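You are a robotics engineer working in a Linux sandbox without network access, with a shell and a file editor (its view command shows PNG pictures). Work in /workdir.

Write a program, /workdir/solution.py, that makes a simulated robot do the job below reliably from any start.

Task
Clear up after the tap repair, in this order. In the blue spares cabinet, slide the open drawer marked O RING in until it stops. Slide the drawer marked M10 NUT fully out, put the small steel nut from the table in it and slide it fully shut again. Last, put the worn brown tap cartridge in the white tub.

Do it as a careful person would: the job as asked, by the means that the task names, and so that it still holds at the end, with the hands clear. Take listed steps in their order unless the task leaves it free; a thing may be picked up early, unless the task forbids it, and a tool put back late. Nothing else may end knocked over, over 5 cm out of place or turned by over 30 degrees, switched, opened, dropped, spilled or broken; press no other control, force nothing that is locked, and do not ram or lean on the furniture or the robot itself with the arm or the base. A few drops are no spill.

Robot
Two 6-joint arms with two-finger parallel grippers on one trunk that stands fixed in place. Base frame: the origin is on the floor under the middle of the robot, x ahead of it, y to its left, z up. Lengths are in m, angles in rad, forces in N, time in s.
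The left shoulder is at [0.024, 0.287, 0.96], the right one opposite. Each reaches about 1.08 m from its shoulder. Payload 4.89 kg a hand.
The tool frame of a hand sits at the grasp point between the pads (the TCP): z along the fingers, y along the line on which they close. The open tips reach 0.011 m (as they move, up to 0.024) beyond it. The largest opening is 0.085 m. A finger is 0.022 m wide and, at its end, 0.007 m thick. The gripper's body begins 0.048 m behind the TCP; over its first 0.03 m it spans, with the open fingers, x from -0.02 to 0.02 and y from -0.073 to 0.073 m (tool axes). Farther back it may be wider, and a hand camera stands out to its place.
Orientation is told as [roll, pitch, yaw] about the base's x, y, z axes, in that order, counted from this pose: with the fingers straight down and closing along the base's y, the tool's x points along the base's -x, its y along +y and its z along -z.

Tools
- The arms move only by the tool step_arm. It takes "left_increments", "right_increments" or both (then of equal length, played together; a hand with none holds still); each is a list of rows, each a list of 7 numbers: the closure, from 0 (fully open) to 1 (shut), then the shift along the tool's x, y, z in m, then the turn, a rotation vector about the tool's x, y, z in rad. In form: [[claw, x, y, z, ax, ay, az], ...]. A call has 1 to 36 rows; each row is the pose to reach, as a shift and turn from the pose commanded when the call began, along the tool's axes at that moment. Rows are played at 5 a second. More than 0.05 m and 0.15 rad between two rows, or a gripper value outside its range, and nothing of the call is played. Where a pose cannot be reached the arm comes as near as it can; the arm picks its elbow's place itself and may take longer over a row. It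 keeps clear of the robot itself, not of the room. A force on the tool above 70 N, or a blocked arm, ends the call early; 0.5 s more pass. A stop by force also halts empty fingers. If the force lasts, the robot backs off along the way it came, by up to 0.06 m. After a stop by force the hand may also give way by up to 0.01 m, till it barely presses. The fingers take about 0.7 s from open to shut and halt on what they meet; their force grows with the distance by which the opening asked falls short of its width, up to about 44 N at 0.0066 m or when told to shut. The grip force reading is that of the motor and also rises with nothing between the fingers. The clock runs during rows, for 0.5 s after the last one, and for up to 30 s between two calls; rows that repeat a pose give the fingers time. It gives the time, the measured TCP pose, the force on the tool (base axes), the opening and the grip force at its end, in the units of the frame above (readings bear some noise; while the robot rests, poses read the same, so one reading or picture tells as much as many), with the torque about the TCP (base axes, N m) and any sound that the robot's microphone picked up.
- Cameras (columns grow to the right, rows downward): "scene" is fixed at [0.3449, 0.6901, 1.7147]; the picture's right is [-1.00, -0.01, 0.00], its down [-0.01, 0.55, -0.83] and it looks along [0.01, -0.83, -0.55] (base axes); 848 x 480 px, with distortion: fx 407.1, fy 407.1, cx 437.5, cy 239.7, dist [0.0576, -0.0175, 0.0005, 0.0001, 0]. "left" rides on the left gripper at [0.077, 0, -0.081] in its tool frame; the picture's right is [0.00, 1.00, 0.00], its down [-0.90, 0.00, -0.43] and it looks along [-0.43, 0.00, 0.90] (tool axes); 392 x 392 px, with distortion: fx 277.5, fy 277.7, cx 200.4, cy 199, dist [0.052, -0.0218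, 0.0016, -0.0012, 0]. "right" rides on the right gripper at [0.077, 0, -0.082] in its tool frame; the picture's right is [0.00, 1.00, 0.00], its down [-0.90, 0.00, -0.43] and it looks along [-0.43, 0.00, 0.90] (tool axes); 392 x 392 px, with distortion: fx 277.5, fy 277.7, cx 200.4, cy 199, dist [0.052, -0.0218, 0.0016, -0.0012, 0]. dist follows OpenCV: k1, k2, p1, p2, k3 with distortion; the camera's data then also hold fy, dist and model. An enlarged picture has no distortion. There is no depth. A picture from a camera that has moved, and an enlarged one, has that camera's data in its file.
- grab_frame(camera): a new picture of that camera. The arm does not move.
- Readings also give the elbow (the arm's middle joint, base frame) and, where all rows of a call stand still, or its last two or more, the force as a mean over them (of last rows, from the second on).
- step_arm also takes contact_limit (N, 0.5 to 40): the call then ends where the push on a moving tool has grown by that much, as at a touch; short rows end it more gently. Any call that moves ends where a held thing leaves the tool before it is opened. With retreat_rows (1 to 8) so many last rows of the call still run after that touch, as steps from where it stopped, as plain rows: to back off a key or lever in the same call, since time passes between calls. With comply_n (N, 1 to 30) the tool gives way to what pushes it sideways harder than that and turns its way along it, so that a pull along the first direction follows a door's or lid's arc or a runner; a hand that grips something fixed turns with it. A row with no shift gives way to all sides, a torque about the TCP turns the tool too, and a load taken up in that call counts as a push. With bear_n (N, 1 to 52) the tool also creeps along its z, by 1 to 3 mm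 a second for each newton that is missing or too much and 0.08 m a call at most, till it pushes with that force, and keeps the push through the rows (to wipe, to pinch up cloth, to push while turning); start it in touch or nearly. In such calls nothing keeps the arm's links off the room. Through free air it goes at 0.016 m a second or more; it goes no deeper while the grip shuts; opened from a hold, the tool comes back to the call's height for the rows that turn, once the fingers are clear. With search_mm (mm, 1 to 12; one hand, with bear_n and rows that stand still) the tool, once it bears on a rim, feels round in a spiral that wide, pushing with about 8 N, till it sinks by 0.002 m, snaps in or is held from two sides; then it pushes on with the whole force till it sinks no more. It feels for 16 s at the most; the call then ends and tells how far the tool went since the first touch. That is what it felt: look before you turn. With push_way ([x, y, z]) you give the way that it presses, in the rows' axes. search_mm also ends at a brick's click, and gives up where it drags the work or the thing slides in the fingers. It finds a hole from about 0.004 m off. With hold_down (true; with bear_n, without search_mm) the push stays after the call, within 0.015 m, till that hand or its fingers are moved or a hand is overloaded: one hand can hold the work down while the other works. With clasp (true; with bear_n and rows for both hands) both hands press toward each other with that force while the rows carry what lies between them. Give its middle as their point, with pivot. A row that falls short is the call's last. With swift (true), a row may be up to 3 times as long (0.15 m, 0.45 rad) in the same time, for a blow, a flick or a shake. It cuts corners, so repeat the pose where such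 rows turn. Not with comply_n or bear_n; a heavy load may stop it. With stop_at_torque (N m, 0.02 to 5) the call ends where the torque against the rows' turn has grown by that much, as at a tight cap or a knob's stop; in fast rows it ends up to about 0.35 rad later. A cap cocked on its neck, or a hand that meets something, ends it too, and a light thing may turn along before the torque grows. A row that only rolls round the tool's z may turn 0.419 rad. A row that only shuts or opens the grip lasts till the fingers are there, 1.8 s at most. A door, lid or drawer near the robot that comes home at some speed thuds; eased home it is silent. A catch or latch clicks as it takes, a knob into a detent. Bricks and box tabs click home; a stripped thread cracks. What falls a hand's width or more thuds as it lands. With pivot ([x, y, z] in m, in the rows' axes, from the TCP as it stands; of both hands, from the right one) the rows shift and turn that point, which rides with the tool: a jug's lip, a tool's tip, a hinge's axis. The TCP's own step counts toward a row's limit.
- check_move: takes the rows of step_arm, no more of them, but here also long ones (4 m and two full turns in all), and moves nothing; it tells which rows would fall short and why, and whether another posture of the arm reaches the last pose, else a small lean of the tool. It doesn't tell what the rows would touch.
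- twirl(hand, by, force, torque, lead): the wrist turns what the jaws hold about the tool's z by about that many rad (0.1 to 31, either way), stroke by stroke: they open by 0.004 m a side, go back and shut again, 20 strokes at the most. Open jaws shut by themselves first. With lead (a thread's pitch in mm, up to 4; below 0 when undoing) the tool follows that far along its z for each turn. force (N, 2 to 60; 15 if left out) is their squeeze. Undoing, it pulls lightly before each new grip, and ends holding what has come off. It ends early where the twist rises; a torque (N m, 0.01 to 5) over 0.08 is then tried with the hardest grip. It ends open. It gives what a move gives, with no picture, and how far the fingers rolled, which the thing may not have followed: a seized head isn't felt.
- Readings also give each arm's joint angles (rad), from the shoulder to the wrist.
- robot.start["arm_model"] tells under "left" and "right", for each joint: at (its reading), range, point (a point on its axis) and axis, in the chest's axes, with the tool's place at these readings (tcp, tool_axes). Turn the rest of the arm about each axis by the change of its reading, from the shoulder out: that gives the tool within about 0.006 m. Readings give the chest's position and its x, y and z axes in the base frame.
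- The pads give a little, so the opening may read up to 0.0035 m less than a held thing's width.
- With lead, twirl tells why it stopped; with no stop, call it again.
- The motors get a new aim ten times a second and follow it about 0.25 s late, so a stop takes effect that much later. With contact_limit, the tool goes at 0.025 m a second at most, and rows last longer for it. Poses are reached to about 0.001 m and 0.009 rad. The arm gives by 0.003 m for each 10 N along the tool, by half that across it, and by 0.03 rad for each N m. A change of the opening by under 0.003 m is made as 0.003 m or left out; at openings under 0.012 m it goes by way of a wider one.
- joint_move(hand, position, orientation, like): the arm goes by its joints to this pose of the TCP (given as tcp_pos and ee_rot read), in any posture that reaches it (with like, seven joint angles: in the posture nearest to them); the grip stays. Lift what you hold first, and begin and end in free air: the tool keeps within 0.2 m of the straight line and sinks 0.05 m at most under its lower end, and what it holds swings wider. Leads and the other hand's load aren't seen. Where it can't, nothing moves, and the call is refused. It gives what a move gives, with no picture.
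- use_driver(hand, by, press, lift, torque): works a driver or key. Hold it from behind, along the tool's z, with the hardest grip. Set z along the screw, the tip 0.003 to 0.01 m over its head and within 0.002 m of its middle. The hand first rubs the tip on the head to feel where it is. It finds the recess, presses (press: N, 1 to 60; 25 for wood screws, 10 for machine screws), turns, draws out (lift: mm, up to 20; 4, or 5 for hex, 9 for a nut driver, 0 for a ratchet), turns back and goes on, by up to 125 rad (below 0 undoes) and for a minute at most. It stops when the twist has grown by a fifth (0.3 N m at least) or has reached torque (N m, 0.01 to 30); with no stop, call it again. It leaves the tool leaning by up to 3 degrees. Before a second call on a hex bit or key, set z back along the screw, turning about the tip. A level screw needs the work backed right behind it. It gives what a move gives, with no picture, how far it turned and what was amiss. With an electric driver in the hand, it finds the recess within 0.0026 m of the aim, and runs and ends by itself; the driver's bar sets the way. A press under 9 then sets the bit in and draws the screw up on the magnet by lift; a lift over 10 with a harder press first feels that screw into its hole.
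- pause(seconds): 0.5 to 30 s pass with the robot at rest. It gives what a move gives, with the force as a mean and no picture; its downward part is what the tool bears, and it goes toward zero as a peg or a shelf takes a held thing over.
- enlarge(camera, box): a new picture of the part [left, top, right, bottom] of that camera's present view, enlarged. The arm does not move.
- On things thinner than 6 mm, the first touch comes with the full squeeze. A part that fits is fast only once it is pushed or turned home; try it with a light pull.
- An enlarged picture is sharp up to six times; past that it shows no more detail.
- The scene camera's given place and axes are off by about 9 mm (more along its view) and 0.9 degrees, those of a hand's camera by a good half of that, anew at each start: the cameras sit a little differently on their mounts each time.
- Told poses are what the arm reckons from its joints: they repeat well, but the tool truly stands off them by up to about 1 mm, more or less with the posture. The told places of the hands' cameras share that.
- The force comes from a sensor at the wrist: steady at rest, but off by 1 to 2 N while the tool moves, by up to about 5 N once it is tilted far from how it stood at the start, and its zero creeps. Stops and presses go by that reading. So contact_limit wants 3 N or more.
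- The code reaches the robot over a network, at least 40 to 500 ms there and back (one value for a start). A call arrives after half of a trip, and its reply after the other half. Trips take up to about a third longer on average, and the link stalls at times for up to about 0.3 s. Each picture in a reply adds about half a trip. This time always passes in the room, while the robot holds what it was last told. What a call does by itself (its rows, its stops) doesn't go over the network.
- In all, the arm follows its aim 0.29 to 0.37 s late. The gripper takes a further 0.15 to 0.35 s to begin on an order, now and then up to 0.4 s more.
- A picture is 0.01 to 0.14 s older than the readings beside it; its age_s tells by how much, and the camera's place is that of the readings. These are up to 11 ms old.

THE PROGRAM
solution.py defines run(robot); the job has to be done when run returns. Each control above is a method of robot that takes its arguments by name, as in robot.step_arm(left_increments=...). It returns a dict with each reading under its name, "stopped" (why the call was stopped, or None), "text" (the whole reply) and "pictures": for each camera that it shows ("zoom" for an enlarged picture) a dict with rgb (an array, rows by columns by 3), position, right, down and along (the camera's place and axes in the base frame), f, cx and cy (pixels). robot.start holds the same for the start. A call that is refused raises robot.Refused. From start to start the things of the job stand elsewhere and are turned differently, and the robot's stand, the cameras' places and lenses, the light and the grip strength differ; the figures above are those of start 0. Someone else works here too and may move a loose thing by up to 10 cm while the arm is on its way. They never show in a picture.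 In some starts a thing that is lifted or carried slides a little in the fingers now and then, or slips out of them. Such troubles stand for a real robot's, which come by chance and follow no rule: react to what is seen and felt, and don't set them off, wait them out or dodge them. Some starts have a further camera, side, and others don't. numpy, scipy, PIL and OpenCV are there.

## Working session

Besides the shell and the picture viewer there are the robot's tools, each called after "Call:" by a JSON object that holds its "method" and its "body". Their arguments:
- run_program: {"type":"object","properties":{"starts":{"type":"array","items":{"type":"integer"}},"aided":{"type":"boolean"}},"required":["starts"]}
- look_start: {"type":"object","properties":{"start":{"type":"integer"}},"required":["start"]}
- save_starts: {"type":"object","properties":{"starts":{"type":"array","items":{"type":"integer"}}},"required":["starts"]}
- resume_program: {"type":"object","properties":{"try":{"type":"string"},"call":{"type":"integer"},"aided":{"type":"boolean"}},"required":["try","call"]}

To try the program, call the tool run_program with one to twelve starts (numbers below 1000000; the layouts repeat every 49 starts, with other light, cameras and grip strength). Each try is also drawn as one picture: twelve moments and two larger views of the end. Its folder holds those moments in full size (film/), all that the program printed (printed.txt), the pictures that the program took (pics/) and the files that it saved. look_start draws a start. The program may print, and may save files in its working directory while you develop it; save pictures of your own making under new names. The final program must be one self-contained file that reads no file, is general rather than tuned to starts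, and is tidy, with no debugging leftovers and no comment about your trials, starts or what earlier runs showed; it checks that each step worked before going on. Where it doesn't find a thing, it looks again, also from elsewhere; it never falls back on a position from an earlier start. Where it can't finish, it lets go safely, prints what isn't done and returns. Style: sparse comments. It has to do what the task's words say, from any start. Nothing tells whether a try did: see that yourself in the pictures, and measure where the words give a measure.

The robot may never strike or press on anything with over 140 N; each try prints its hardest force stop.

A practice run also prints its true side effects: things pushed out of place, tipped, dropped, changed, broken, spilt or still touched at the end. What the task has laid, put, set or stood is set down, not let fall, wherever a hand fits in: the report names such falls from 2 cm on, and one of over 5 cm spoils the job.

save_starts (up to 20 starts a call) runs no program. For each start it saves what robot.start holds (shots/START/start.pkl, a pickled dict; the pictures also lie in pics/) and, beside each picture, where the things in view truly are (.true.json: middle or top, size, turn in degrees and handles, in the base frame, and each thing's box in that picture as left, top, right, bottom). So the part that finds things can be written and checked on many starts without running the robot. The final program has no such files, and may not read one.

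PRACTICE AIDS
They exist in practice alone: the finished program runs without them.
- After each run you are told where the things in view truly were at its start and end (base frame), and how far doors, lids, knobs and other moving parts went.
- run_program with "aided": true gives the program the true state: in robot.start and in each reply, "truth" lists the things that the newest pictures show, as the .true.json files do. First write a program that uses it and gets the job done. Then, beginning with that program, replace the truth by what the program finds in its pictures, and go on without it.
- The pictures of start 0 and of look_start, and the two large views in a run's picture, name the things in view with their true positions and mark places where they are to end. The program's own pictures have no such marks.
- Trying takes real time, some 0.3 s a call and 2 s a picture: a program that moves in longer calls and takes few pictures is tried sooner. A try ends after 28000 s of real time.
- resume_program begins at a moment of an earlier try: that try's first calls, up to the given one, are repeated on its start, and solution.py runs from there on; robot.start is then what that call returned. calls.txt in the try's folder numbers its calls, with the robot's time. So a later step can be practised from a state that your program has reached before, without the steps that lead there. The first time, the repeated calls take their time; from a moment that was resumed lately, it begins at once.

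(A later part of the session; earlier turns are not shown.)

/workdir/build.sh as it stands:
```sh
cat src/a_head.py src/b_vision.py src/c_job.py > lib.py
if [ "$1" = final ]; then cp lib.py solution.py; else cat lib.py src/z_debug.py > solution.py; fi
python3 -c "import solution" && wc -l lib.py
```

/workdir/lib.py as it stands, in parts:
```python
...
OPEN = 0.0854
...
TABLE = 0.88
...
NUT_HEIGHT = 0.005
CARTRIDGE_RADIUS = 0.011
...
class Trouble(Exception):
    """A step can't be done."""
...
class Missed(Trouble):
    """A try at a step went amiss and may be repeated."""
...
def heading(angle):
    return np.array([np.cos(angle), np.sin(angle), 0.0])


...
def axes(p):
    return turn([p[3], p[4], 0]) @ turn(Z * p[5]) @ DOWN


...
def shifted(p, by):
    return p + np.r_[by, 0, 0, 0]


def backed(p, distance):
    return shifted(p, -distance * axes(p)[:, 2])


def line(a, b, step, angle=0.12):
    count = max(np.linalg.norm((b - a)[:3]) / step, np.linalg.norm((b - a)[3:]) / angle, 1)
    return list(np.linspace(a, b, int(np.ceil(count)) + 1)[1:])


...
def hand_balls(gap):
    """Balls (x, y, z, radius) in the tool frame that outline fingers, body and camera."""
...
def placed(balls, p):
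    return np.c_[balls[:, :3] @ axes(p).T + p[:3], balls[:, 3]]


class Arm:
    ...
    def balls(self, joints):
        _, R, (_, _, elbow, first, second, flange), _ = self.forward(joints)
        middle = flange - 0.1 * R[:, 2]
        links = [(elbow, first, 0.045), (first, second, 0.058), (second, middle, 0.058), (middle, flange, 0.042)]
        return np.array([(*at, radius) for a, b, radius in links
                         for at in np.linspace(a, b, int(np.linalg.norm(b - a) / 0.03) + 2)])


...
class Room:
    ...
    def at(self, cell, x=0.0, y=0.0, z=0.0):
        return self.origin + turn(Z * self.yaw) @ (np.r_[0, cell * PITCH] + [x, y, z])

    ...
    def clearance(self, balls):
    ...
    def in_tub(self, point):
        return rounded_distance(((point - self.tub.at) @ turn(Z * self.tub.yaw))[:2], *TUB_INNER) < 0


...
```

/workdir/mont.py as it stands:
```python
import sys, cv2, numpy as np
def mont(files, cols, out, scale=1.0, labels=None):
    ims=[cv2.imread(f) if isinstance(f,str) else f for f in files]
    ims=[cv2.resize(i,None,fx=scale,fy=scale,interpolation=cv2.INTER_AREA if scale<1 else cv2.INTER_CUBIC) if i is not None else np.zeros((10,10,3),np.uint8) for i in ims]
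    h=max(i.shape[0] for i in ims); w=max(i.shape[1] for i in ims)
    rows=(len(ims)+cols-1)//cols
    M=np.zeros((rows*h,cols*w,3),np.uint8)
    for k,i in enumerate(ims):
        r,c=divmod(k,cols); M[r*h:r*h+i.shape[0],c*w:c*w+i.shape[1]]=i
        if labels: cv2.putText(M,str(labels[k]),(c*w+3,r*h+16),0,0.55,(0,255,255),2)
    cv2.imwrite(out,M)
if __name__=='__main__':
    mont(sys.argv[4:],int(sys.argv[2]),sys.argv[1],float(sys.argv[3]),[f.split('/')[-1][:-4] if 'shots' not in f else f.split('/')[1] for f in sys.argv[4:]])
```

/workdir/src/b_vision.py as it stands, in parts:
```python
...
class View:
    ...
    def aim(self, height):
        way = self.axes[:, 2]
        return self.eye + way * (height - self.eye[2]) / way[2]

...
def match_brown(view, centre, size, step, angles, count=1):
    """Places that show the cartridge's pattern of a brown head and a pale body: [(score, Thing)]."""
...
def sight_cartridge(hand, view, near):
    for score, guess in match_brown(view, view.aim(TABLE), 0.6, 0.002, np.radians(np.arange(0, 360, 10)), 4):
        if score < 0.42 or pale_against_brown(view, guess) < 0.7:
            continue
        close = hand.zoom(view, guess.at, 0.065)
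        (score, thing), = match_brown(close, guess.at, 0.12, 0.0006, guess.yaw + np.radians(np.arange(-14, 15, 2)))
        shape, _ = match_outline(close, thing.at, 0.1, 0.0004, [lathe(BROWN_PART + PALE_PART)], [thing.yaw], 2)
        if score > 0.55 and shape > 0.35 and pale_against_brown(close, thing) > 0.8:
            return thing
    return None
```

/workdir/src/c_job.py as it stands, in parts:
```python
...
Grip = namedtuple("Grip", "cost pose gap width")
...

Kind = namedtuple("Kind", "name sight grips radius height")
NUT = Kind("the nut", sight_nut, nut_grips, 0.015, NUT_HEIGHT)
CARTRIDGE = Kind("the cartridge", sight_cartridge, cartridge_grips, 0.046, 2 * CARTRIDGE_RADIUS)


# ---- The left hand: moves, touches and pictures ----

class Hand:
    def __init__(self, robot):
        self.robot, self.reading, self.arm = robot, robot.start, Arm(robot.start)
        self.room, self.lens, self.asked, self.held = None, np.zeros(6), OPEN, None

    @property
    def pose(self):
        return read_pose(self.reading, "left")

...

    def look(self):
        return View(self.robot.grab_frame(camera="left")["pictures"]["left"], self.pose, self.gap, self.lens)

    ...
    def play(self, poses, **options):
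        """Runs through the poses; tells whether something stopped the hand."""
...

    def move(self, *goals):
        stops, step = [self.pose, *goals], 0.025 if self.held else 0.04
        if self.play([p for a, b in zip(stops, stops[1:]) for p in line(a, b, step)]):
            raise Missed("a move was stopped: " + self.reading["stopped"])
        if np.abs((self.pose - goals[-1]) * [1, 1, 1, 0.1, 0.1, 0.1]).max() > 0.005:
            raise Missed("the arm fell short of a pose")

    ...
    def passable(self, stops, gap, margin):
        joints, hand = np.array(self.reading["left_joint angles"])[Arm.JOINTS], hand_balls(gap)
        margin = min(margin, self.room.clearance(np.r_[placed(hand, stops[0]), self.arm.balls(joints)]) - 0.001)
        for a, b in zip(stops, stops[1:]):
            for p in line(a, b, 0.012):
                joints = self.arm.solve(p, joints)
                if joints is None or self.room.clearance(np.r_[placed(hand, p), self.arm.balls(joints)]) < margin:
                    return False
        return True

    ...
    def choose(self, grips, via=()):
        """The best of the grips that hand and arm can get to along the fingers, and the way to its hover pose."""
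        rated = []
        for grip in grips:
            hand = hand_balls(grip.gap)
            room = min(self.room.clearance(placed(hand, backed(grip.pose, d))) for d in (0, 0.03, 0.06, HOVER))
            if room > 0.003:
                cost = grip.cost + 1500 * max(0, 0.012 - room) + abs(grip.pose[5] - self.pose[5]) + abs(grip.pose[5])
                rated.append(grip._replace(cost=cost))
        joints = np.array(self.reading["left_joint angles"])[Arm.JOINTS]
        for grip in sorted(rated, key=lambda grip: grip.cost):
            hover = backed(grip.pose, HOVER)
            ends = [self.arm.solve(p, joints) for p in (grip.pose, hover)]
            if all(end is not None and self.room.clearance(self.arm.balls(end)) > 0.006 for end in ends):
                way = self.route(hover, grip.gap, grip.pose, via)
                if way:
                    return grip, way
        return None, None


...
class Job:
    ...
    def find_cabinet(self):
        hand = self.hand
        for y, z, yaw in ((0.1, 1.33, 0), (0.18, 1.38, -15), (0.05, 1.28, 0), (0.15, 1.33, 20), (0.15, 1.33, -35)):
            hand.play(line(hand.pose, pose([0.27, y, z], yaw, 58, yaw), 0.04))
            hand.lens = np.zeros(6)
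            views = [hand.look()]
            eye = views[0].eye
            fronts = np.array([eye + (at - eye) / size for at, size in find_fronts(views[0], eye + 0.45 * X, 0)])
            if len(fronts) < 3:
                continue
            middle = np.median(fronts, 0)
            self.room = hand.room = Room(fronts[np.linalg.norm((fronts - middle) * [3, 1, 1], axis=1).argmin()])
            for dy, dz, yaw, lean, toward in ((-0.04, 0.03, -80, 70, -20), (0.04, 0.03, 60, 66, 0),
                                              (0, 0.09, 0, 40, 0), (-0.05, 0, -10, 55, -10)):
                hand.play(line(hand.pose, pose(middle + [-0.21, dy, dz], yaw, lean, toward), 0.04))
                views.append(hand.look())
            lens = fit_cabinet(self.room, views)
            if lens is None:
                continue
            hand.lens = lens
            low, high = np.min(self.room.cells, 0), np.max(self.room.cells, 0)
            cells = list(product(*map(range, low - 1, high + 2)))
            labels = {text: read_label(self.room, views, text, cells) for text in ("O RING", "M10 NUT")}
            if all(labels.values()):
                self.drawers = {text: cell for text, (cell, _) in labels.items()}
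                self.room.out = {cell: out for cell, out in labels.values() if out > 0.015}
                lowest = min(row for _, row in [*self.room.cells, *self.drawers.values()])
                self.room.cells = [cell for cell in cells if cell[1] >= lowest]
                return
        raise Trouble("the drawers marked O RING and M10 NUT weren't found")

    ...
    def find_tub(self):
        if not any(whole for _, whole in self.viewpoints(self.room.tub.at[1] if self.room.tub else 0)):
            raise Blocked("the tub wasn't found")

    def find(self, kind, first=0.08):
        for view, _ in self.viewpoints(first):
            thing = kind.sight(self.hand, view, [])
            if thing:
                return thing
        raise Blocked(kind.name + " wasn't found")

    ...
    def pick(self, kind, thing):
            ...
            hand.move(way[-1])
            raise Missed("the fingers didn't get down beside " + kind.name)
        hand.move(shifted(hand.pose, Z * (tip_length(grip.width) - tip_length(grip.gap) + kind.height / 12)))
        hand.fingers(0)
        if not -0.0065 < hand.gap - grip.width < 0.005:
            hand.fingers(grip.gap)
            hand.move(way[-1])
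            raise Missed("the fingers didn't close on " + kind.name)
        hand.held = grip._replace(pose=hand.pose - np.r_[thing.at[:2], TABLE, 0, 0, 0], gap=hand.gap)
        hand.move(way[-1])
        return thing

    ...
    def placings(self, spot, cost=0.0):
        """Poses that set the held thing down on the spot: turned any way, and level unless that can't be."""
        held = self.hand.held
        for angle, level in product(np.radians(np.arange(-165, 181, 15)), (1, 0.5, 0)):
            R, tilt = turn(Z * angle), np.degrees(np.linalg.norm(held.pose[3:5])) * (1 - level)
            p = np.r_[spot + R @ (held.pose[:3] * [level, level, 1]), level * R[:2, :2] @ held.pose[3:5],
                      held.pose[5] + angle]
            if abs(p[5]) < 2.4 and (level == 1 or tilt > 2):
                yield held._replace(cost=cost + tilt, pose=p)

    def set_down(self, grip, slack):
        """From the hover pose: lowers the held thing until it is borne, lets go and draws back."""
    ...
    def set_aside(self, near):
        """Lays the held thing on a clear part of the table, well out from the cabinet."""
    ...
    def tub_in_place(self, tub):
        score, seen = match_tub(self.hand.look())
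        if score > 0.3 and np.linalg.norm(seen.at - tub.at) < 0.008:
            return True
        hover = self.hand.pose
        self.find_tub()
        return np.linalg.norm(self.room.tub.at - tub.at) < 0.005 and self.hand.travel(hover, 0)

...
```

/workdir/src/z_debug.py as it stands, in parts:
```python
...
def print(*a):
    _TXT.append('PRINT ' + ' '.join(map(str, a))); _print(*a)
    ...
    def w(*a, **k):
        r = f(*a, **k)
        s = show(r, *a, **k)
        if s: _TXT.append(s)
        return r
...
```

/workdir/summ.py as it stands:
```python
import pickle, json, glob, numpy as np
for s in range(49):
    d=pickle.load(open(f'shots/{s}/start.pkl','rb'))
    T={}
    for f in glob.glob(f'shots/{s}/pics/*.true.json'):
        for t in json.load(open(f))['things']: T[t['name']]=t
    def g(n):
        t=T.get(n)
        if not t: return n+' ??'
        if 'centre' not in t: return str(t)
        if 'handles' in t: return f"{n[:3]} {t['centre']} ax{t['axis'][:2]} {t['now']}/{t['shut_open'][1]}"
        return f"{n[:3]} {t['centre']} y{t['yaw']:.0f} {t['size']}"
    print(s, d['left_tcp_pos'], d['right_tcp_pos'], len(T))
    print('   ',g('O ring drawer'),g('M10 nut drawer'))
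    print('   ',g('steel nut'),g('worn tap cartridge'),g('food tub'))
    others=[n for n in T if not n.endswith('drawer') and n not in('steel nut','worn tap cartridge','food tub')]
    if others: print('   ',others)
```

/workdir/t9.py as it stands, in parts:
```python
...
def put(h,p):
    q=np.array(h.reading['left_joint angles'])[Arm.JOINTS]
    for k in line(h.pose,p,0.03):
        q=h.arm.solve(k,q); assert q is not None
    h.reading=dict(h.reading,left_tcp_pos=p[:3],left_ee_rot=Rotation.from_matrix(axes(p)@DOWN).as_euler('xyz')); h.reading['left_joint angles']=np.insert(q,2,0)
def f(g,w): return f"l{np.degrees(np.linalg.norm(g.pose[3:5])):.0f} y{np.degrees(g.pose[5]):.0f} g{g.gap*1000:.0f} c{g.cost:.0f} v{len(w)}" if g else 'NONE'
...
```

View /workdir/runs/009_start53/film/09_178s.png

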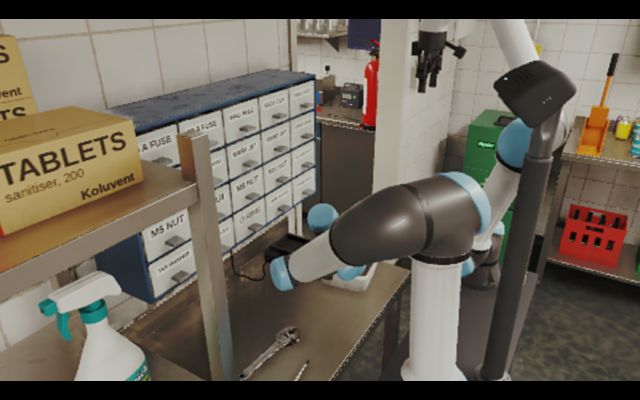

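```bash
cd /workdir; cat runs/009_start53/printed.txt | tail -20; tail -40 runs/009_start53/log.txt | cut -c1-200; cat vw.py; python3 summ.py 2>/dev/null | head -60
```

```text
Trying again: nothing firm was felt at the height where the thing should come to rest
Trying again: nothing firm was felt at the height where the thing should come to rest
Trying again: nothing firm was felt at the height where the thing should come to rest
Trying again: nothing firm was felt at the height where the thing should come to rest
Trying again: nothing firm was felt at the height where the thing should come to rest
Stopped, because nothing firm was felt at the height where the thing should come to rest. Not done: putting the cartridge in the tub.
[164] feel False err [ 0.1  0.3 -0. ] F [-1.8, 2.6, 2.1] gap 0.0378 
[167] feel True err [0.  2.2 6.9] F [-1.2, 2.1, 2.6] gap 0.0378 stopped in row 10 (left hand): the force on the tool changed
[167] descend -0.1
[170] fingers 0.000 -> 0.0199
[172] choose [ 0.3848 -0.0811  0.9083] [-34.  -5. -82.] gap 0.0319 cost 9.5 via 1
  #17 tub 0.39 [ 0.3866 -0.0898] 8
[178] feel True err [-3.1 28.  41. ] F [-1.5, 2.4, 1.1] gap 0.0199 stopped in row 8 (left hand): the force on the tool changed 
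[178] descend 57.6
PRINT Trying again: nothing firm was felt at the height where the thing should come to rest
[180] choose [ 0.3848 -0.0811  0.9083] [-34.  -5. -82.] gap 0.0319 cost 9.5 via 1
  #18 tub 0.39 [ 0.3875 -0.0904] 9
[185] feel True err [-3.9 26.7 39.8] F [-1.2, 2.2, 1.9] gap 0.0199 stopped in row 9 (left hand): the force on the tool changed 
[185] descend 56.4
PRINT Trying again: nothing firm was felt at the height where the thing should come to rest
[186] choose [ 0.3848 -0.0811  0.9083] [-34.  -5. -82.] gap 0.0319 cost 9.5 via 1
  #19 tub 0.40 [ 0.3875 -0.0902] 9
[191] feel True err [-3.9 26.4 39.2] F [-1.3, 2.9, 1.2] gap 0.0199 stopped in row 9 (left hand): the force on the tool changed 
[191] descend 55.8
PRINT Trying again: nothing firm was felt at the height where the thing should come to rest
[193] choose [ 0.3848 -0.0811  0.9083] [-34.  -5. -82.] gap 0.0319 cost 9.5 via 1
  #20 tub 0.39 [ 0.3869 -0.0906] 8
[198] feel True err [-3.5 26.3 38.5] F [-1.4, 2.6, 1.7] gap 0.0199 stopped in row 9 (left hand): the force on the tool changed 
[198] descend 55.1
PRINT Trying again: nothing firm was felt at the height where the thing should come to rest
[200] choose [ 0.3848 -0.0811  0.9083] [-34.  -5. -82.] gap 0.0319 cost 9.5 via 1
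  #21 tub 0.39 [ 0.3866 -0.0896] 9
[205] feel True err [-3.5 25.  37.6] F [-1.6, 2.3, 2.3] gap 0.0199 stopped in row 9 (left hand): the force on the tool changed 
[205] descend 54.2
PRINT Trying again: nothing firm was felt at the height where the thing should come to rest
[206] choose [ 0.3848 -0.0811  0.9083] [-34.  -5. -82.] gap 0.0319 cost 9.5 via 1
  #22 tub 0.40 [ 0.3871 -0.0907] 9
[211] feel True err [-3.4 24.4 36.9] F [-1.3, 2.1, 2.6] gap 0.0199 stopped in row 9 (left hand): the force on the tool changed 
[211] descend 53.5
PRINT Stopped, because nothing firm was felt at the height where the thing should come to rest. Not done: putting the cartridge in the tub.
[213] choose [0.334  0.1078 0.9083] [-34.  -5. -82.] gap 0.0199 cost -55.1 via 1
[221] feel False err [ 0.4 -0.6  0.7] F [-1.5, 2.9, 1.8] gap 0.0199 
[225] feel True err [0.1 3.  8.6] F [-1.1, 2.5, 2.4] gap 0.0199 stopped in row 16 (left hand): the force on the tool changed
[225] descend 1.6
[227] fingers 0.032 -> 0.032
[229] == set_aside None out {}
import sys,pickle,glob
from mont import mont
def views(run): return pickle.load(open(f'runs/{run}/views.pkl','rb'))
if __name__=='__main__':
    ims=[];lab=[]
    for a in sys.argv[3:]:
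        run,ks=a.split(':'); V=views(run)
        for k in ks.split(','): ims.append(V[int(k)]['rgb'][:,:,::-1].copy()); lab.append(f"{run.split('start')[1]} #{k}")
    mont(ims,int(sys.argv[1]),'v/a.png',float(sys.argv[2]),lab)
0 [0.3263, 0.2103, 1.4714] [0.5125, -0.2817, 1.2292] 16
    O r [0.499, 0.15, 1.133] ax[-1.0, 0.0] 0.12/0.12 M10 [0.619, 0.02, 1.224] ax[-1.0, 0.0] 0.0/0.12
    ste [0.3, 0.164, 0.882] y166 [0.012, 0.012, 0.005] wor [0.367, 0.086, 0.891] y-77 [0.078, 0.02, 0.022] foo [0.309, -0.097, 0.912] y-176 [0.156, 0.142, 0.065]
1 [0.3144, 0.2281, 1.4715] [0.5119, -0.2823, 1.2296] 16
    O r [0.549, 0.15, 1.133] ax[-1.0, 0.0] 0.12/0.12 M10 [0.669, 0.02, 1.224] ax[-1.0, 0.0] 0.0/0.12
    ste [0.299, 0.144, 0.882] y-71 [0.012, 0.012, 0.005] wor [0.464, 0.136, 0.891] y-163 [0.078, 0.02, 0.022] foo [0.426, -0.088, 0.912] y102 [0.156, 0.142, 0.065]
    ['M10 nut']
2 [0.3436, 0.1782, 1.4714] [0.3515, -0.1651, 1.4712] 16
    O r [0.499, 0.1, 1.133] ax[-1.0, 0.0] 0.12/0.12 M10 [0.619, -0.03, 1.224] ax[-1.0, 0.0] 0.0/0.12
    ste [0.447, 0.081, 0.882] y83 [0.012, 0.012, 0.005] wor [0.315, 0.005, 0.891] y-32 [0.078, 0.02, 0.022] foo [0.399, -0.142, 0.912] y0 [0.156, 0.142, 0.065]
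    ['cold tap cartridge', 'spray rose']
3 [0.332, 0.1999, 1.4716] [0.5124, -0.2822, 1.2291] 16
    O r [0.549, 0.2, 1.133] ax[-1.0, 0.0] 0.12/0.12 M10 [0.669, 0.07, 1.224] ax[-1.0, 0.0] 0.0/0.12
    ste [0.308, 0.28, 0.882] y109 [0.012, 0.012, 0.005] wor [0.464, 0.113, 0.891] y-50 [0.078, 0.02, 0.022] foo [0.366, -0.058, 0.912] y-62 [0.156, 0.142, 0.065]
    ['M10 nut', 'rinse jet']
4 [0.3264, 0.2103, 1.4719] [0.3691, -0.1185, 1.4715] 15
    O r [0.499, 0.15, 1.133] ax[-1.0, 0.0] 0.12/0.12 M10 [0.619, 0.02, 1.224] ax[-1.0, 0.0] 0.0/0.12
    ste [0.33, 0.232, 0.882] y-68 [0.012, 0.012, 0.005] wor [0.254, -0.028, 0.891] y-93 [0.078, 0.02, 0.022] foo [0.387, -0.089, 0.912] y9 [0.156, 0.142, 0.065]
    ['spray rose']
5 [0.3406, 0.1852, 1.4716] [0.5131, -0.2817, 1.229] 16
    O r [0.449, 0.15, 1.133] ax[-1.0, 0.0] 0.12/0.12 M10 [0.569, 0.02, 1.224] ax[-1.0, 0.0] 0.0/0.12
    ste [0.367, 0.173, 0.882] y-107 [0.012, 0.012, 0.005] wor [0.273, 0.063, 0.891] y13 [0.078, 0.02, 0.022] foo [0.268, -0.094, 0.912] y52 [0.156, 0.142, 0.065]
    ['cold tap cartridge']
6 [0.3234, 0.2146, 1.4715] [0.3668, -0.1266, 1.4715] 15
    O r [0.499, 0.15, 1.133] ax[-1.0, 0.0] 0.12/0.12 M10 [0.619, 0.02, 1.224] ax[-1.0, 0.0] 0.0/0.12
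    ste [0.314, 0.119, 0.882] y148 [0.012, 0.012, 0.005] wor [0.408, 0.087, 0.891] y80 [0.078, 0.02, 0.022] foo [0.401, -0.07, 0.912] y172 [0.156, 0.142, 0.065]
    ['spray rose']
7 [0.3492, 0.1701, 1.4722] [0.5125, -0.2816, 1.2297] 15
    O r [0.499, 0.15, 1.133] ax[-1.0, 0.0] 0.12/0.12 M10 [0.619, 0.02, 1.224] ax[-1.0, 0.0] 0.0/0.12
    ste [0.294, 0.091, 0.882] y-151 [0.012, 0.012, 0.005] wor [0.392, 0.113, 0.891] y-177 [0.078, 0.02, 0.022] foo [0.371, -0.102, 0.912] y37 [0.156, 0.142, 0.065]
    ['wall plug']
8 [0.3151, 0.227, 1.4714] [0.5124, -0.2813, 1.2293] 16
    O r [0.549, 0.2, 1.133] ax[-1.0, 0.0] 0.12/0.12 M10 [0.669, 0.07, 1.224] ax[-1.0, 0.0] 0.0/0.12
    ste [0.361, 0.177, 0.882] y-147 [0.012, 0.012, 0.005] wor [0.317, 0.105, 0.891] y61 [0.078, 0.02, 0.022] foo [0.44, -0.06, 0.912] y-90 [0.156, 0.142, 0.065]
    ['table foot', 'M10 nut']
9 [0.3314, 0.2014, 1.4723] [0.3695, -0.1186, 1.4716] 15
    O r [0.499, 0.15, 1.133] ax[-1.0, 0.0] 0.12/0.12 M10 [0.619, 0.02, 1.224] ax[-1.0, 0.0] 0.0/0.12
    ste [0.407, 0.16, 0.882] y-36 [0.012, 0.012, 0.005] wor [0.348, 0.093, 0.891] y107 [0.078, 0.02, 0.022] foo [0.385, -0.075, 0.912] y153 [0.156, 0.142, 0.065]
    ['spray rose']
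10 [0.3455, 0.1769, 1.4715] [0.3683, -0.1193, 1.472] 16
    O r [0.499, 0.1, 1.133] ax[-1.0, 0.0] 0.12/0.12 M10 [0.619, -0.03, 1.224] ax[-1.0, 0.0] 0.0/0.12
    ste [0.372, 0.12, 0.882] y176 [0.012, 0.012, 0.005] wor [0.429, 0.019, 0.891] y122 [0.078, 0.02, 0.022] foo [0.336, -0.155, 0.912] y-160 [0.156, 0.142, 0.065]
    ['cold tap cartridge', 'spray rose']
11 [0.3121, 0.2307, 1.4719] [0.5126, -0.2821, 1.2302] 16
    O r [0.499, 0.2, 1.133] ax[-1.0, 0.0] 0.12/0.12 M10 [0.619, 0.07, 1.224] ax[-1.0, 0.0] 0.0/0.12
    ste [0.433, 0.185, 0.882] y-167 [0.012, 0.012, 0.005] wor [0.278, 0.127, 0.891] y-140 [0.078, 0.02, 0.022] foo [0.364, -0.023, 0.912] y17 [0.156, 0.142, 0.065]
12 [0.3373, 0.1912, 1.4719] [0.5127, -0.2823, 1.2296] 16
    O r [0.549, 0.2, 1.133] ax[-1.0, 0.0] 0.12/0.12 M10 [0.669, 0.07, 1.224] ax[-1.0, 0.0] 0.0/0.12
    ste [0.379, 0.073, 0.882] y76 [0.012, 0.012, 0.005] wor [0.419, 0.173, 0.891] y98 [0.078, 0.02, 0.022] foo [0.341, -0.048, 0.912] y1 [0.156, 0.142, 0.065]
    ['M10 nut']
13 [0.3549, 0.1564, 1.4719] [0.3614, -0.1413, 1.4716] 16
    O r [0.549, 0.1, 1.133] ax[-1.0, 0.0] 0.12/0.12 M10 [0.669, -0.03, 1.224] ax[-1.0, 0.0] 0.0/0.12
    ste [0.308, 0.172, 0.882] y119 [0.012, 0.012, 0.005] wor [0.335, 0.02, 0.891] y-167 [0.078, 0.02, 0.022] foo [0.441, -0.144, 0.912] y-108 [0.156, 0.142, 0.065]
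14 [0.3098, 0.2338, 1.472] [0.3719, -0.1113, 1.4709] 15
    O r [0.499, 0.2, 1.133] ax[-1.0, 0.0] 0.12/0.12 M10 [0.619, 0.07, 1.224] ax[-1.0, 0.0] 0.0/0.12
    ste [0.41, -0.022, 0.882] y93 [0.012, 0.012, 0.005] wor [0.285, 0.109, 0.891] y-83 [0.078, 0.02, 0.022] foo [0.293, -0.029, 0.912] y169 [0.156, 0.142, 0.065]
    ['spray rose']
15 [0.3345, 0.197, 1.4717] [0.5128, -0.2818, 1.2295] 16
    O r [0.449, 0.15, 1.133] ax[-1.0, 0.0] 0.12/0.12 M10 [0.569, 0.02, 1.224] ax[-1.0, 0.0] 0.0/0.12
    ste [0.377, 0.078, 0.882] y72 [0.012, 0.012, 0.005] wor [0.206, 0.137, 0.891] y40 [0.078, 0.02, 0.022] foo [0.34, -0.059, 0.912] y95 [0.156, 0.142, 0.065]
```

```bash
cd /workdir; cp -r src src_bak1; python3 - <<'E'
import re
p='src/c_job.py'; s=open(p).read()
def rep(a,b,n=1):
    global s
    assert s.count(a)==n,(a,s.count(a)); s=s.replace(a,b)
rep('''Kind = namedtuple("Kind", "name sight grips radius height")
NUT = Kind("the nut", sight_nut, nut_grips, 0.015, NUT_HEIGHT)
CARTRIDGE = Kind("the cartridge", sight_cartridge, cartridge_grips, 0.046, 2 * CARTRIDGE_RADIUS)
''','''Kind = namedtuple("Kind", "name sight grips radius height")
NUT = Kind("the nut", sight_nut, nut_grips, 0.015, NUT_HEIGHT)
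CARTRIDGE = Kind("the cartridge", sight_cartridge, cartridge_grips, 0.046, 2 * CARTRIDGE_RADIUS)

# What the hand holds: the hand's pose counted from the thing's place on the table, and its outline in the tool frame.
Load = namedtuple("Load", "pose balls")


def load_of(kind, thing, p):
    foot, radius = np.r_[thing.at[:2], TABLE], kind.height / 2
    along = np.linspace(-1, 1, 7)[:, None] * (kind.radius - 0.015) * heading(thing.yaw)
    return Load(shifted(p, -foot), np.c_[(foot + radius * Z + along - p[:3]) @ axes(p), np.full(7, radius)])
''')
rep('''    def look(self):
''','''    def balls(self, gap):
        return np.r_[hand_balls(gap), self.held.balls] if self.held else hand_balls(gap)

    def look(self):
''')
rep('''[Arm.JOINTS], hand_balls(gap)''','''[Arm.JOINTS], self.balls(gap)''')
rep('''            hand = hand_balls(grip.gap)
''','''            hand = self.balls(grip.gap)
''')
rep('''        hand.held = grip._replace(pose=hand.pose - np.r_[thing.at[:2], TABLE, 0, 0, 0], gap=hand.gap)
''','''        hand.held = load_of(kind, thing, hand.pose)
''')
rep('''        held = self.hand.held
        for angle''','''        held, width = self.hand.held, self.hand.gap
        for angle''')
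rep('''                yield held._replace(cost=cost + tilt, pose=p)
''','''                yield Grip(cost + tilt, p, min(OPEN, round(width + 0.012, 3)), width)
''')
rep('''        hand = self.hand
        if not hand.held:
            self.find_tub()
            cartridge = self.find(CARTRIDGE)
            if self.room.in_tub(cartridge.at):
                return
            cartridge = self.pick(CARTRIDGE, cartridge)
            if hand.held.width > 0.05:
                self.set_aside(cartridge.at)
                self.pick(CARTRIDGE, self.find(CARTRIDGE, hand.pose[1]))
        for _ in range(4):
            tub = self.room.tub
            grip, way = hand.choose(p._replace(gap=min(OPEN, p.gap + 0.012))
                                    for p in self.placings(np.r_[tub.at[:2], TABLE]))
            if not grip:
                raise Trouble("the hand can't get into the tub")
            hand.move(*way)
            if not self.tub_in_place(tub):
                continue
            self.set_down(grip, 0.02)
            break
        else:
            raise Missed("the tub keeps moving")
        self.find_tub()
        if not self.room.in_tub(self.find(CARTRIDGE, self.room.tub.at[1]).at):
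            raise Missed("the cartridge isn't in the tub")
''','''        hand = self.hand
        if hand.held:
            self.set_aside(hand.pose[:3])
        self.find_tub()
        cartridge = self.find(CARTRIDGE)
        if self.room.in_tub(cartridge.at):
            return
        cartridge = self.pick(CARTRIDGE, cartridge)
        if hand.gap > 0.05:  # held by its ends, the open fingers would hardly fit in the tub
            self.set_aside(cartridge.at)
            self.pick(CARTRIDGE, self.find(CARTRIDGE, hand.pose[1]))
        self.set_down(self.over_tub(), 0.02)
        self.find_tub()
        if not self.room.in_tub(self.find(CARTRIDGE, self.room.tub.at[1]).at):
            raise Missed("the cartridge isn't in the tub")

    def over_tub(self):
        for _ in range(4):
            tub = self.room.tub
            spots = [(np.r_[tub.at[:2], TABLE] + off * heading(tub.yaw + k * np.pi / 2), 300 * off)
                     for off, k in [(0, 0), *product([0.015], range(4))]]
            grip, way = self.hand.choose(p for spot, cost in spots for p in self.placings(spot, cost))
            if not grip:
                raise Missed("the hand can't get into the tub with this hold")
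            self.hand.move(*way)
            if self.tub_in_place(tub):
                return grip
        raise Missed("the tub keeps moving")
''')
rep('''    def move(self, *goals):
''','''    def move(self, *goals, within=0.005):
''')
rep('''.max() > 0.005:
            raise Missed("the arm fell''','''.max() > within:
            raise Missed("the arm fell''')
rep('''hand.play(line(hand.pose, pose([0.27, y, z], yaw, 58, yaw), 0.04))''','''hand.move(pose([0.27, y, z], yaw, 58, yaw), within=np.inf)''')
rep('''hand.play(line(hand.pose, pose(middle + [-0.21, dy, dz], yaw, lean, toward), 0.04))''','''hand.move(pose(middle + [-0.21, dy, dz], yaw, lean, toward), within=np.inf)''')
open(p,'w').write(s)
p='src/b_vision.py'; s=open(p).read()
rep('''    for score, guess in match_brown(view, view.aim(TABLE), 0.6, 0.002, np.radians(np.arange(0, 360, 10)), 4):
''','''    centre = near[0] if near else view.aim(TABLE)
    for score, guess in match_brown(view, centre, 0.6, 0.002, np.radians(np.arange(0, 360, 10)), 4):
''')
open(p,'w').write(s)
E
sh build.sh; cat t9.py
```

```text
993 lib.py
from lib import *
import pickle, json, glob, time, sys
np.set_printoptions(precision=3,suppress=True,linewidth=170)
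class Fake:
    def __init__(s,d): s.start=d
    def check_move(s,**k): return {}
def put(h,p):
    q=np.array(h.reading['left_joint angles'])[Arm.JOINTS]
    for k in line(h.pose,p,0.03):
        q=h.arm.solve(k,q); assert q is not None
    h.reading=dict(h.reading,left_tcp_pos=p[:3],left_ee_rot=Rotation.from_matrix(axes(p)@DOWN).as_euler('xyz')); h.reading['left_joint angles']=np.insert(q,2,0)
def f(g,w): return f"l{np.degrees(np.linalg.norm(g.pose[3:5])):.0f} y{np.degrees(g.pose[5]):.0f} g{g.gap*1000:.0f} c{g.cost:.0f} v{len(w)}" if g else 'NONE'
for s in (map(int,sys.argv[1:]) if sys.argv[1:] else range(49)):
    d=pickle.load(open(f'shots/{s}/start.pkl','rb')); T={}
    for fn in glob.glob(f'shots/{s}/pics/*.true.json'):
        for t in json.load(open(fn))['things']:
            if 'centre' in t: T[t['name']]=t
    if 'steel nut' not in T: continue
    th=lambda n,z,a=0: Thing(np.r_[T[n]['centre'][:2],z],np.radians(T[n]['yaw']+a))
    j=Job(Fake(d)); h=j.hand; t0=time.time()
    j.room=h.room=Room(np.array(T['O ring drawer']['handles'][0])+[0.138,-0.13,0.108]); j.room.cells=[(0,-1),(0,0)]
    j.drawers={'M10 NUT':(0,0)}; j.room.tub=th('food tub',TUB_RIM); j.table_views=[(None,np.array([[5.,5.]]))]
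    home=pose([j.room.origin[0]-0.24,0.08,1.12]); put(h,home)
    nut=th('steel nut',0.885,30); out=f'{s:2d} shut '+f(*j.best_grip(NUT,nut))
    j.room.out={(0,0):0.12}; g,w=j.best_grip(NUT,nut); out+=' | open '+f(g,w)
    put(h,backed(g.pose,HOVER) if g else home)
    grips=[]
    for x, lean, toward in product((0.041, 0.046, 0.051), range(14, 35, 4), range(-30, 1, 10)):
        at = j.room.at((0,0), -x, -0.03 * np.sin(np.radians(lean)) * np.sin(np.radians(-toward)), FLOOR_Z + 0.008+0.011 * np.sin(np.radians(lean)))
        grips.append(Grip(lean / 5 - toward / 10 + 300 * x,tips_at(pose(at, 0, lean, toward), 0.01),0.02,0))
    g,w=h.choose(grips); out+=' | put '+f(g,w)+(f' {np.degrees(g.pose[3:5]).round()} {g.pose[0]-j.room.origin[0]:.3f}' if g else '')
    j.room.out={}; put(h,home); c=th('worn tap cartridge',0.891); g,w=j.best_grip(CARTRIDGE,c); out+=' | cart '+f(g,w)
    if g:
        put(h,w[-1]); h.held=g._replace(pose=g.pose-np.r_[c.at[:2],TABLE-0.003,0,0,0],gap=g.width+0.01)
        out+=' | tub '+f(*h.choose(j.placings(np.r_[j.room.tub.at[:2],TABLE])))
    print(out,f'{time.time()-t0:.1f}s')
```

```bash
cd /workdir; python3 - <<'E'
s=open('t9.py').read()
a=s.index("    nut=th('steel nut'"); b=s.index("    j.room.out={}; put(h,home)")
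s=s[:a]+"    out=f'{s:2d}'\n"+s[b:]
a=s.index("        put(h,w[-1]); h.held")
b=s.index("    print(out")
s=s[:a]+'''        put(h,w[-1]); h.held=load_of(CARTRIDGE,c,shifted(g.pose,0.003*Z)); h.reading['left_finger_gap']=g.width
        tub=j.room.tub
        spots = [(np.r_[tub.at[:2], TABLE] + off * heading(tub.yaw + k * np.pi / 2), 300 * off) for off, k in [(0, 0), *product([0.015], range(4))]]
        g2,w2=h.choose(p for spot, cost in spots for p in j.placings(spot, cost))
        out+=' | tub '+f(g2,w2)+(f" room {min(j.room.clearance(placed(h.balls(g2.gap),backed(g2.pose,d))) for d in np.arange(0,0.1,0.01))*1000:.0f}" if g2 else '')
'''+s[b:]
open('t10.py','w').write(s)
E
python3 t10.py
```

```text
 0 | cart l0 y-77 g38 c3 v1 | tub l0 y-62 g33 c1 v1 room 16 0.2s
 1 | cart l0 y17 g38 c1 v1 | tub l0 y2 g33 c0 v1 room 16 0.2s
 2 | cart l0 y-32 g38 c1 v1 | tub l0 y-2 g33 c1 v1 room 12 0.2s
 3 | cart l0 y-50 g38 c2 v1 | tub l0 y-20 g33 c1 v1 room 13 0.2s
 4 | cart l34 y-81 g38 c52 v1 | tub l17 y-81 g33 c20 v1 room 11 0.3s
 5 | cart l25 y13 g38 c26 v1 | tub l25 y58 g33 c13 v1 room 4 0.3s
 6 | cart l0 y80 g38 c3 v1 | tub l0 y35 g33 c1 v1 room 13 0.2s
 7 | cart l0 y3 g38 c0 v1 | tub l0 y-12 g33 c0 v1 room 15 0.2s
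 8 | cart l0 y61 g38 c2 v1 | tub l0 y1 g33 c1 v1 room 15 0.2s
 9 | cart l0 y-73 g38 c3 v1 | tub l0 y-73 g33 c1 v1 room 14 0.2s
10 | cart l0 y-58 g38 c2 v1 | tub l0 y-58 g33 c1 v1 room 16 0.2s
11 | cart l0 y40 g38 c1 v1 | tub l0 y70 g33 c2 v1 room 17 0.2s
12 | cart l0 y-82 g38 c3 v1 | tub l0 y-82 g33 c1 v1 room 15 0.2s
13 | cart l0 y13 g38 c0 v1 | tub l0 y13 g33 c0 v1 room 16 0.2s
14 | cart l0 y-83 g38 c3 v1 | tub l0 y-83 g33 c1 v1 room 16 0.2s
15 | cart l0 y40 g38 c1 v1 | tub l0 y10 g33 c1 v1 room 15 0.2s
16 | cart l0 y-87 g85 c63 v1 | tub l0 y33 g85 c14 v1 room 4 0.2s
17 | cart l16 y-89 g85 c89 v1 | tub NONE 0.3s
18 | cart l0 y37 g38 c1 v1 | tub l0 y37 g33 c1 v1 room 12 0.2s
19 | cart l0 y-20 g38 c1 v1 | tub l0 y10 g33 c1 v1 room 12 0.2s
20 | cart l0 y19 g38 c3 v1 | tub l0 y4 g33 c0 v1 room 15 0.2s
21 | cart l0 y77 g38 c3 v1 | tub l0 y77 g33 c1 v1 room 15 0.2s
22 | cart l0 y-29 g38 c1 v1 | tub l0 y-29 g33 c1 v1 room 16 0.2s
23 | cart l0 y61 g38 c6 v1 | tub l0 y1 g33 c1 v1 room 15 0.2s
24 | cart l0 y15 g38 c1 v1 | tub l0 y0 g33 c0 v1 room 15 0.2s
25 | cart l8 y39 g38 c12 v1 | tub l8 y9 g33 c1 v1 room 15 0.3s
26 | cart l0 y-19 g38 c1 v1 | tub l0 y-4 g33 c0 v1 room 12 0.2s
27 | cart l8 y-21 g38 c9 v1 | tub l8 y-21 g33 c0 v1 room 17 0.4s
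28 | cart l0 y-42 g38 c1 v1 | tub l0 y-42 g33 c1 v1 room 16 0.2s
29 | cart l0 y33 g38 c1 v1 | tub l0 y33 g33 c1 v1 room 12 0.2s
30 | cart l0 y-47 g38 c2 v1 | tub l0 y-2 g33 c1 v1 room 16 0.2s
31 | cart l0 y66 g38 c2 v1 | tub l0 y6 g33 c1 v1 room 15 0.2s
32 | cart l25 y-49 g38 c40 v1 | tub l25 y-94 g33 c13 v1 room 5 0.3s
33 | cart l0 y20 g38 c8 v1 | tub l0 y50 g33 c1 v1 room 17 0.2s
34 | cart l0 y66 g38 c4 v1 | tub l0 y36 g33 c1 v1 room 14 0.2s
35 | cart l0 y13 g38 c0 v1 | tub l0 y58 g33 c2 v1 room 17 0.2s
36 | cart l0 y-63 g38 c2 v1 | tub l0 y-33 g33 c1 v1 room 16 0.2s
38 | cart l0 y15 g38 c1 v1 | tub l0 y30 g33 c1 v1 room 13 0.2s
39 | cart l0 y-19 g38 c12 v1 | tub l0 y-19 g33 c0 v1 room 16 0.2s
40 | cart l0 y15 g38 c1 v1 | tub l0 y0 g33 c1 v1 room 11 0.2s
41 | cart l0 y70 g38 c2 v1 | tub l0 y10 g33 c1 v1 room 15 0.2s
42 | cart l0 y29 g38 c1 v1 | tub l0 y59 g33 c2 v1 room 16 0.2s
43 | cart l0 y-12 g38 c0 v1 | tub l0 y-12 g33 c0 v1 room 16 0.2s
44 | cart l0 y76 g38 c3 v1 | tub l0 y1 g33 c1 v1 room 15 0.2s
45 | cart l25 y79 g38 c32 v1 | tub l25 y79 g33 c13 v1 room 4 0.3s
46 | cart l25 y13 g38 c36 v1 | tub l25 y58 g33 c9 v1 room 6 0.3s
47 | cart l0 y-2 g38 c0 v1 | tub l0 y28 g33 c1 v1 room 12 0.2s
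48 | cart l0 y-45 g38 c2 v1 | tub l0 y-30 g33 c1 v1 room 15 0.2s
```

```bash
cd /workdir; python3 - <<'E'
p='src/c_job.py'; s=open(p).read()
a='''        if hand.gap > 0.05:  # held by its ends, the open fingers would hardly fit in the tub
'''
b='''        # Holding it by its ends or at a slant, the hand would hardly fit in the tub.
        if hand.gap > 0.05 or np.linalg.norm(hand.pose[3:5]) > np.radians(20):
'''
assert a in s; s=s.replace(a,b); open(p,'w').write(s)
E
sh build.sh; python3 -c "
for l in (4,5,12,15,16,17,19,20,23,31,32,34,37,41,44,45,46,47,48): print(l,l+98,end='; ')"
```

```text
994 lib.py
4 102; 5 103; 12 110; 15 113; 16 114; 17 115; 19 117; 20 118; 23 121; 31 129; 32 130; 34 132; 37 135; 41 139; 44 142; 45 143; 46 144; 47 145; 48 146; 
```

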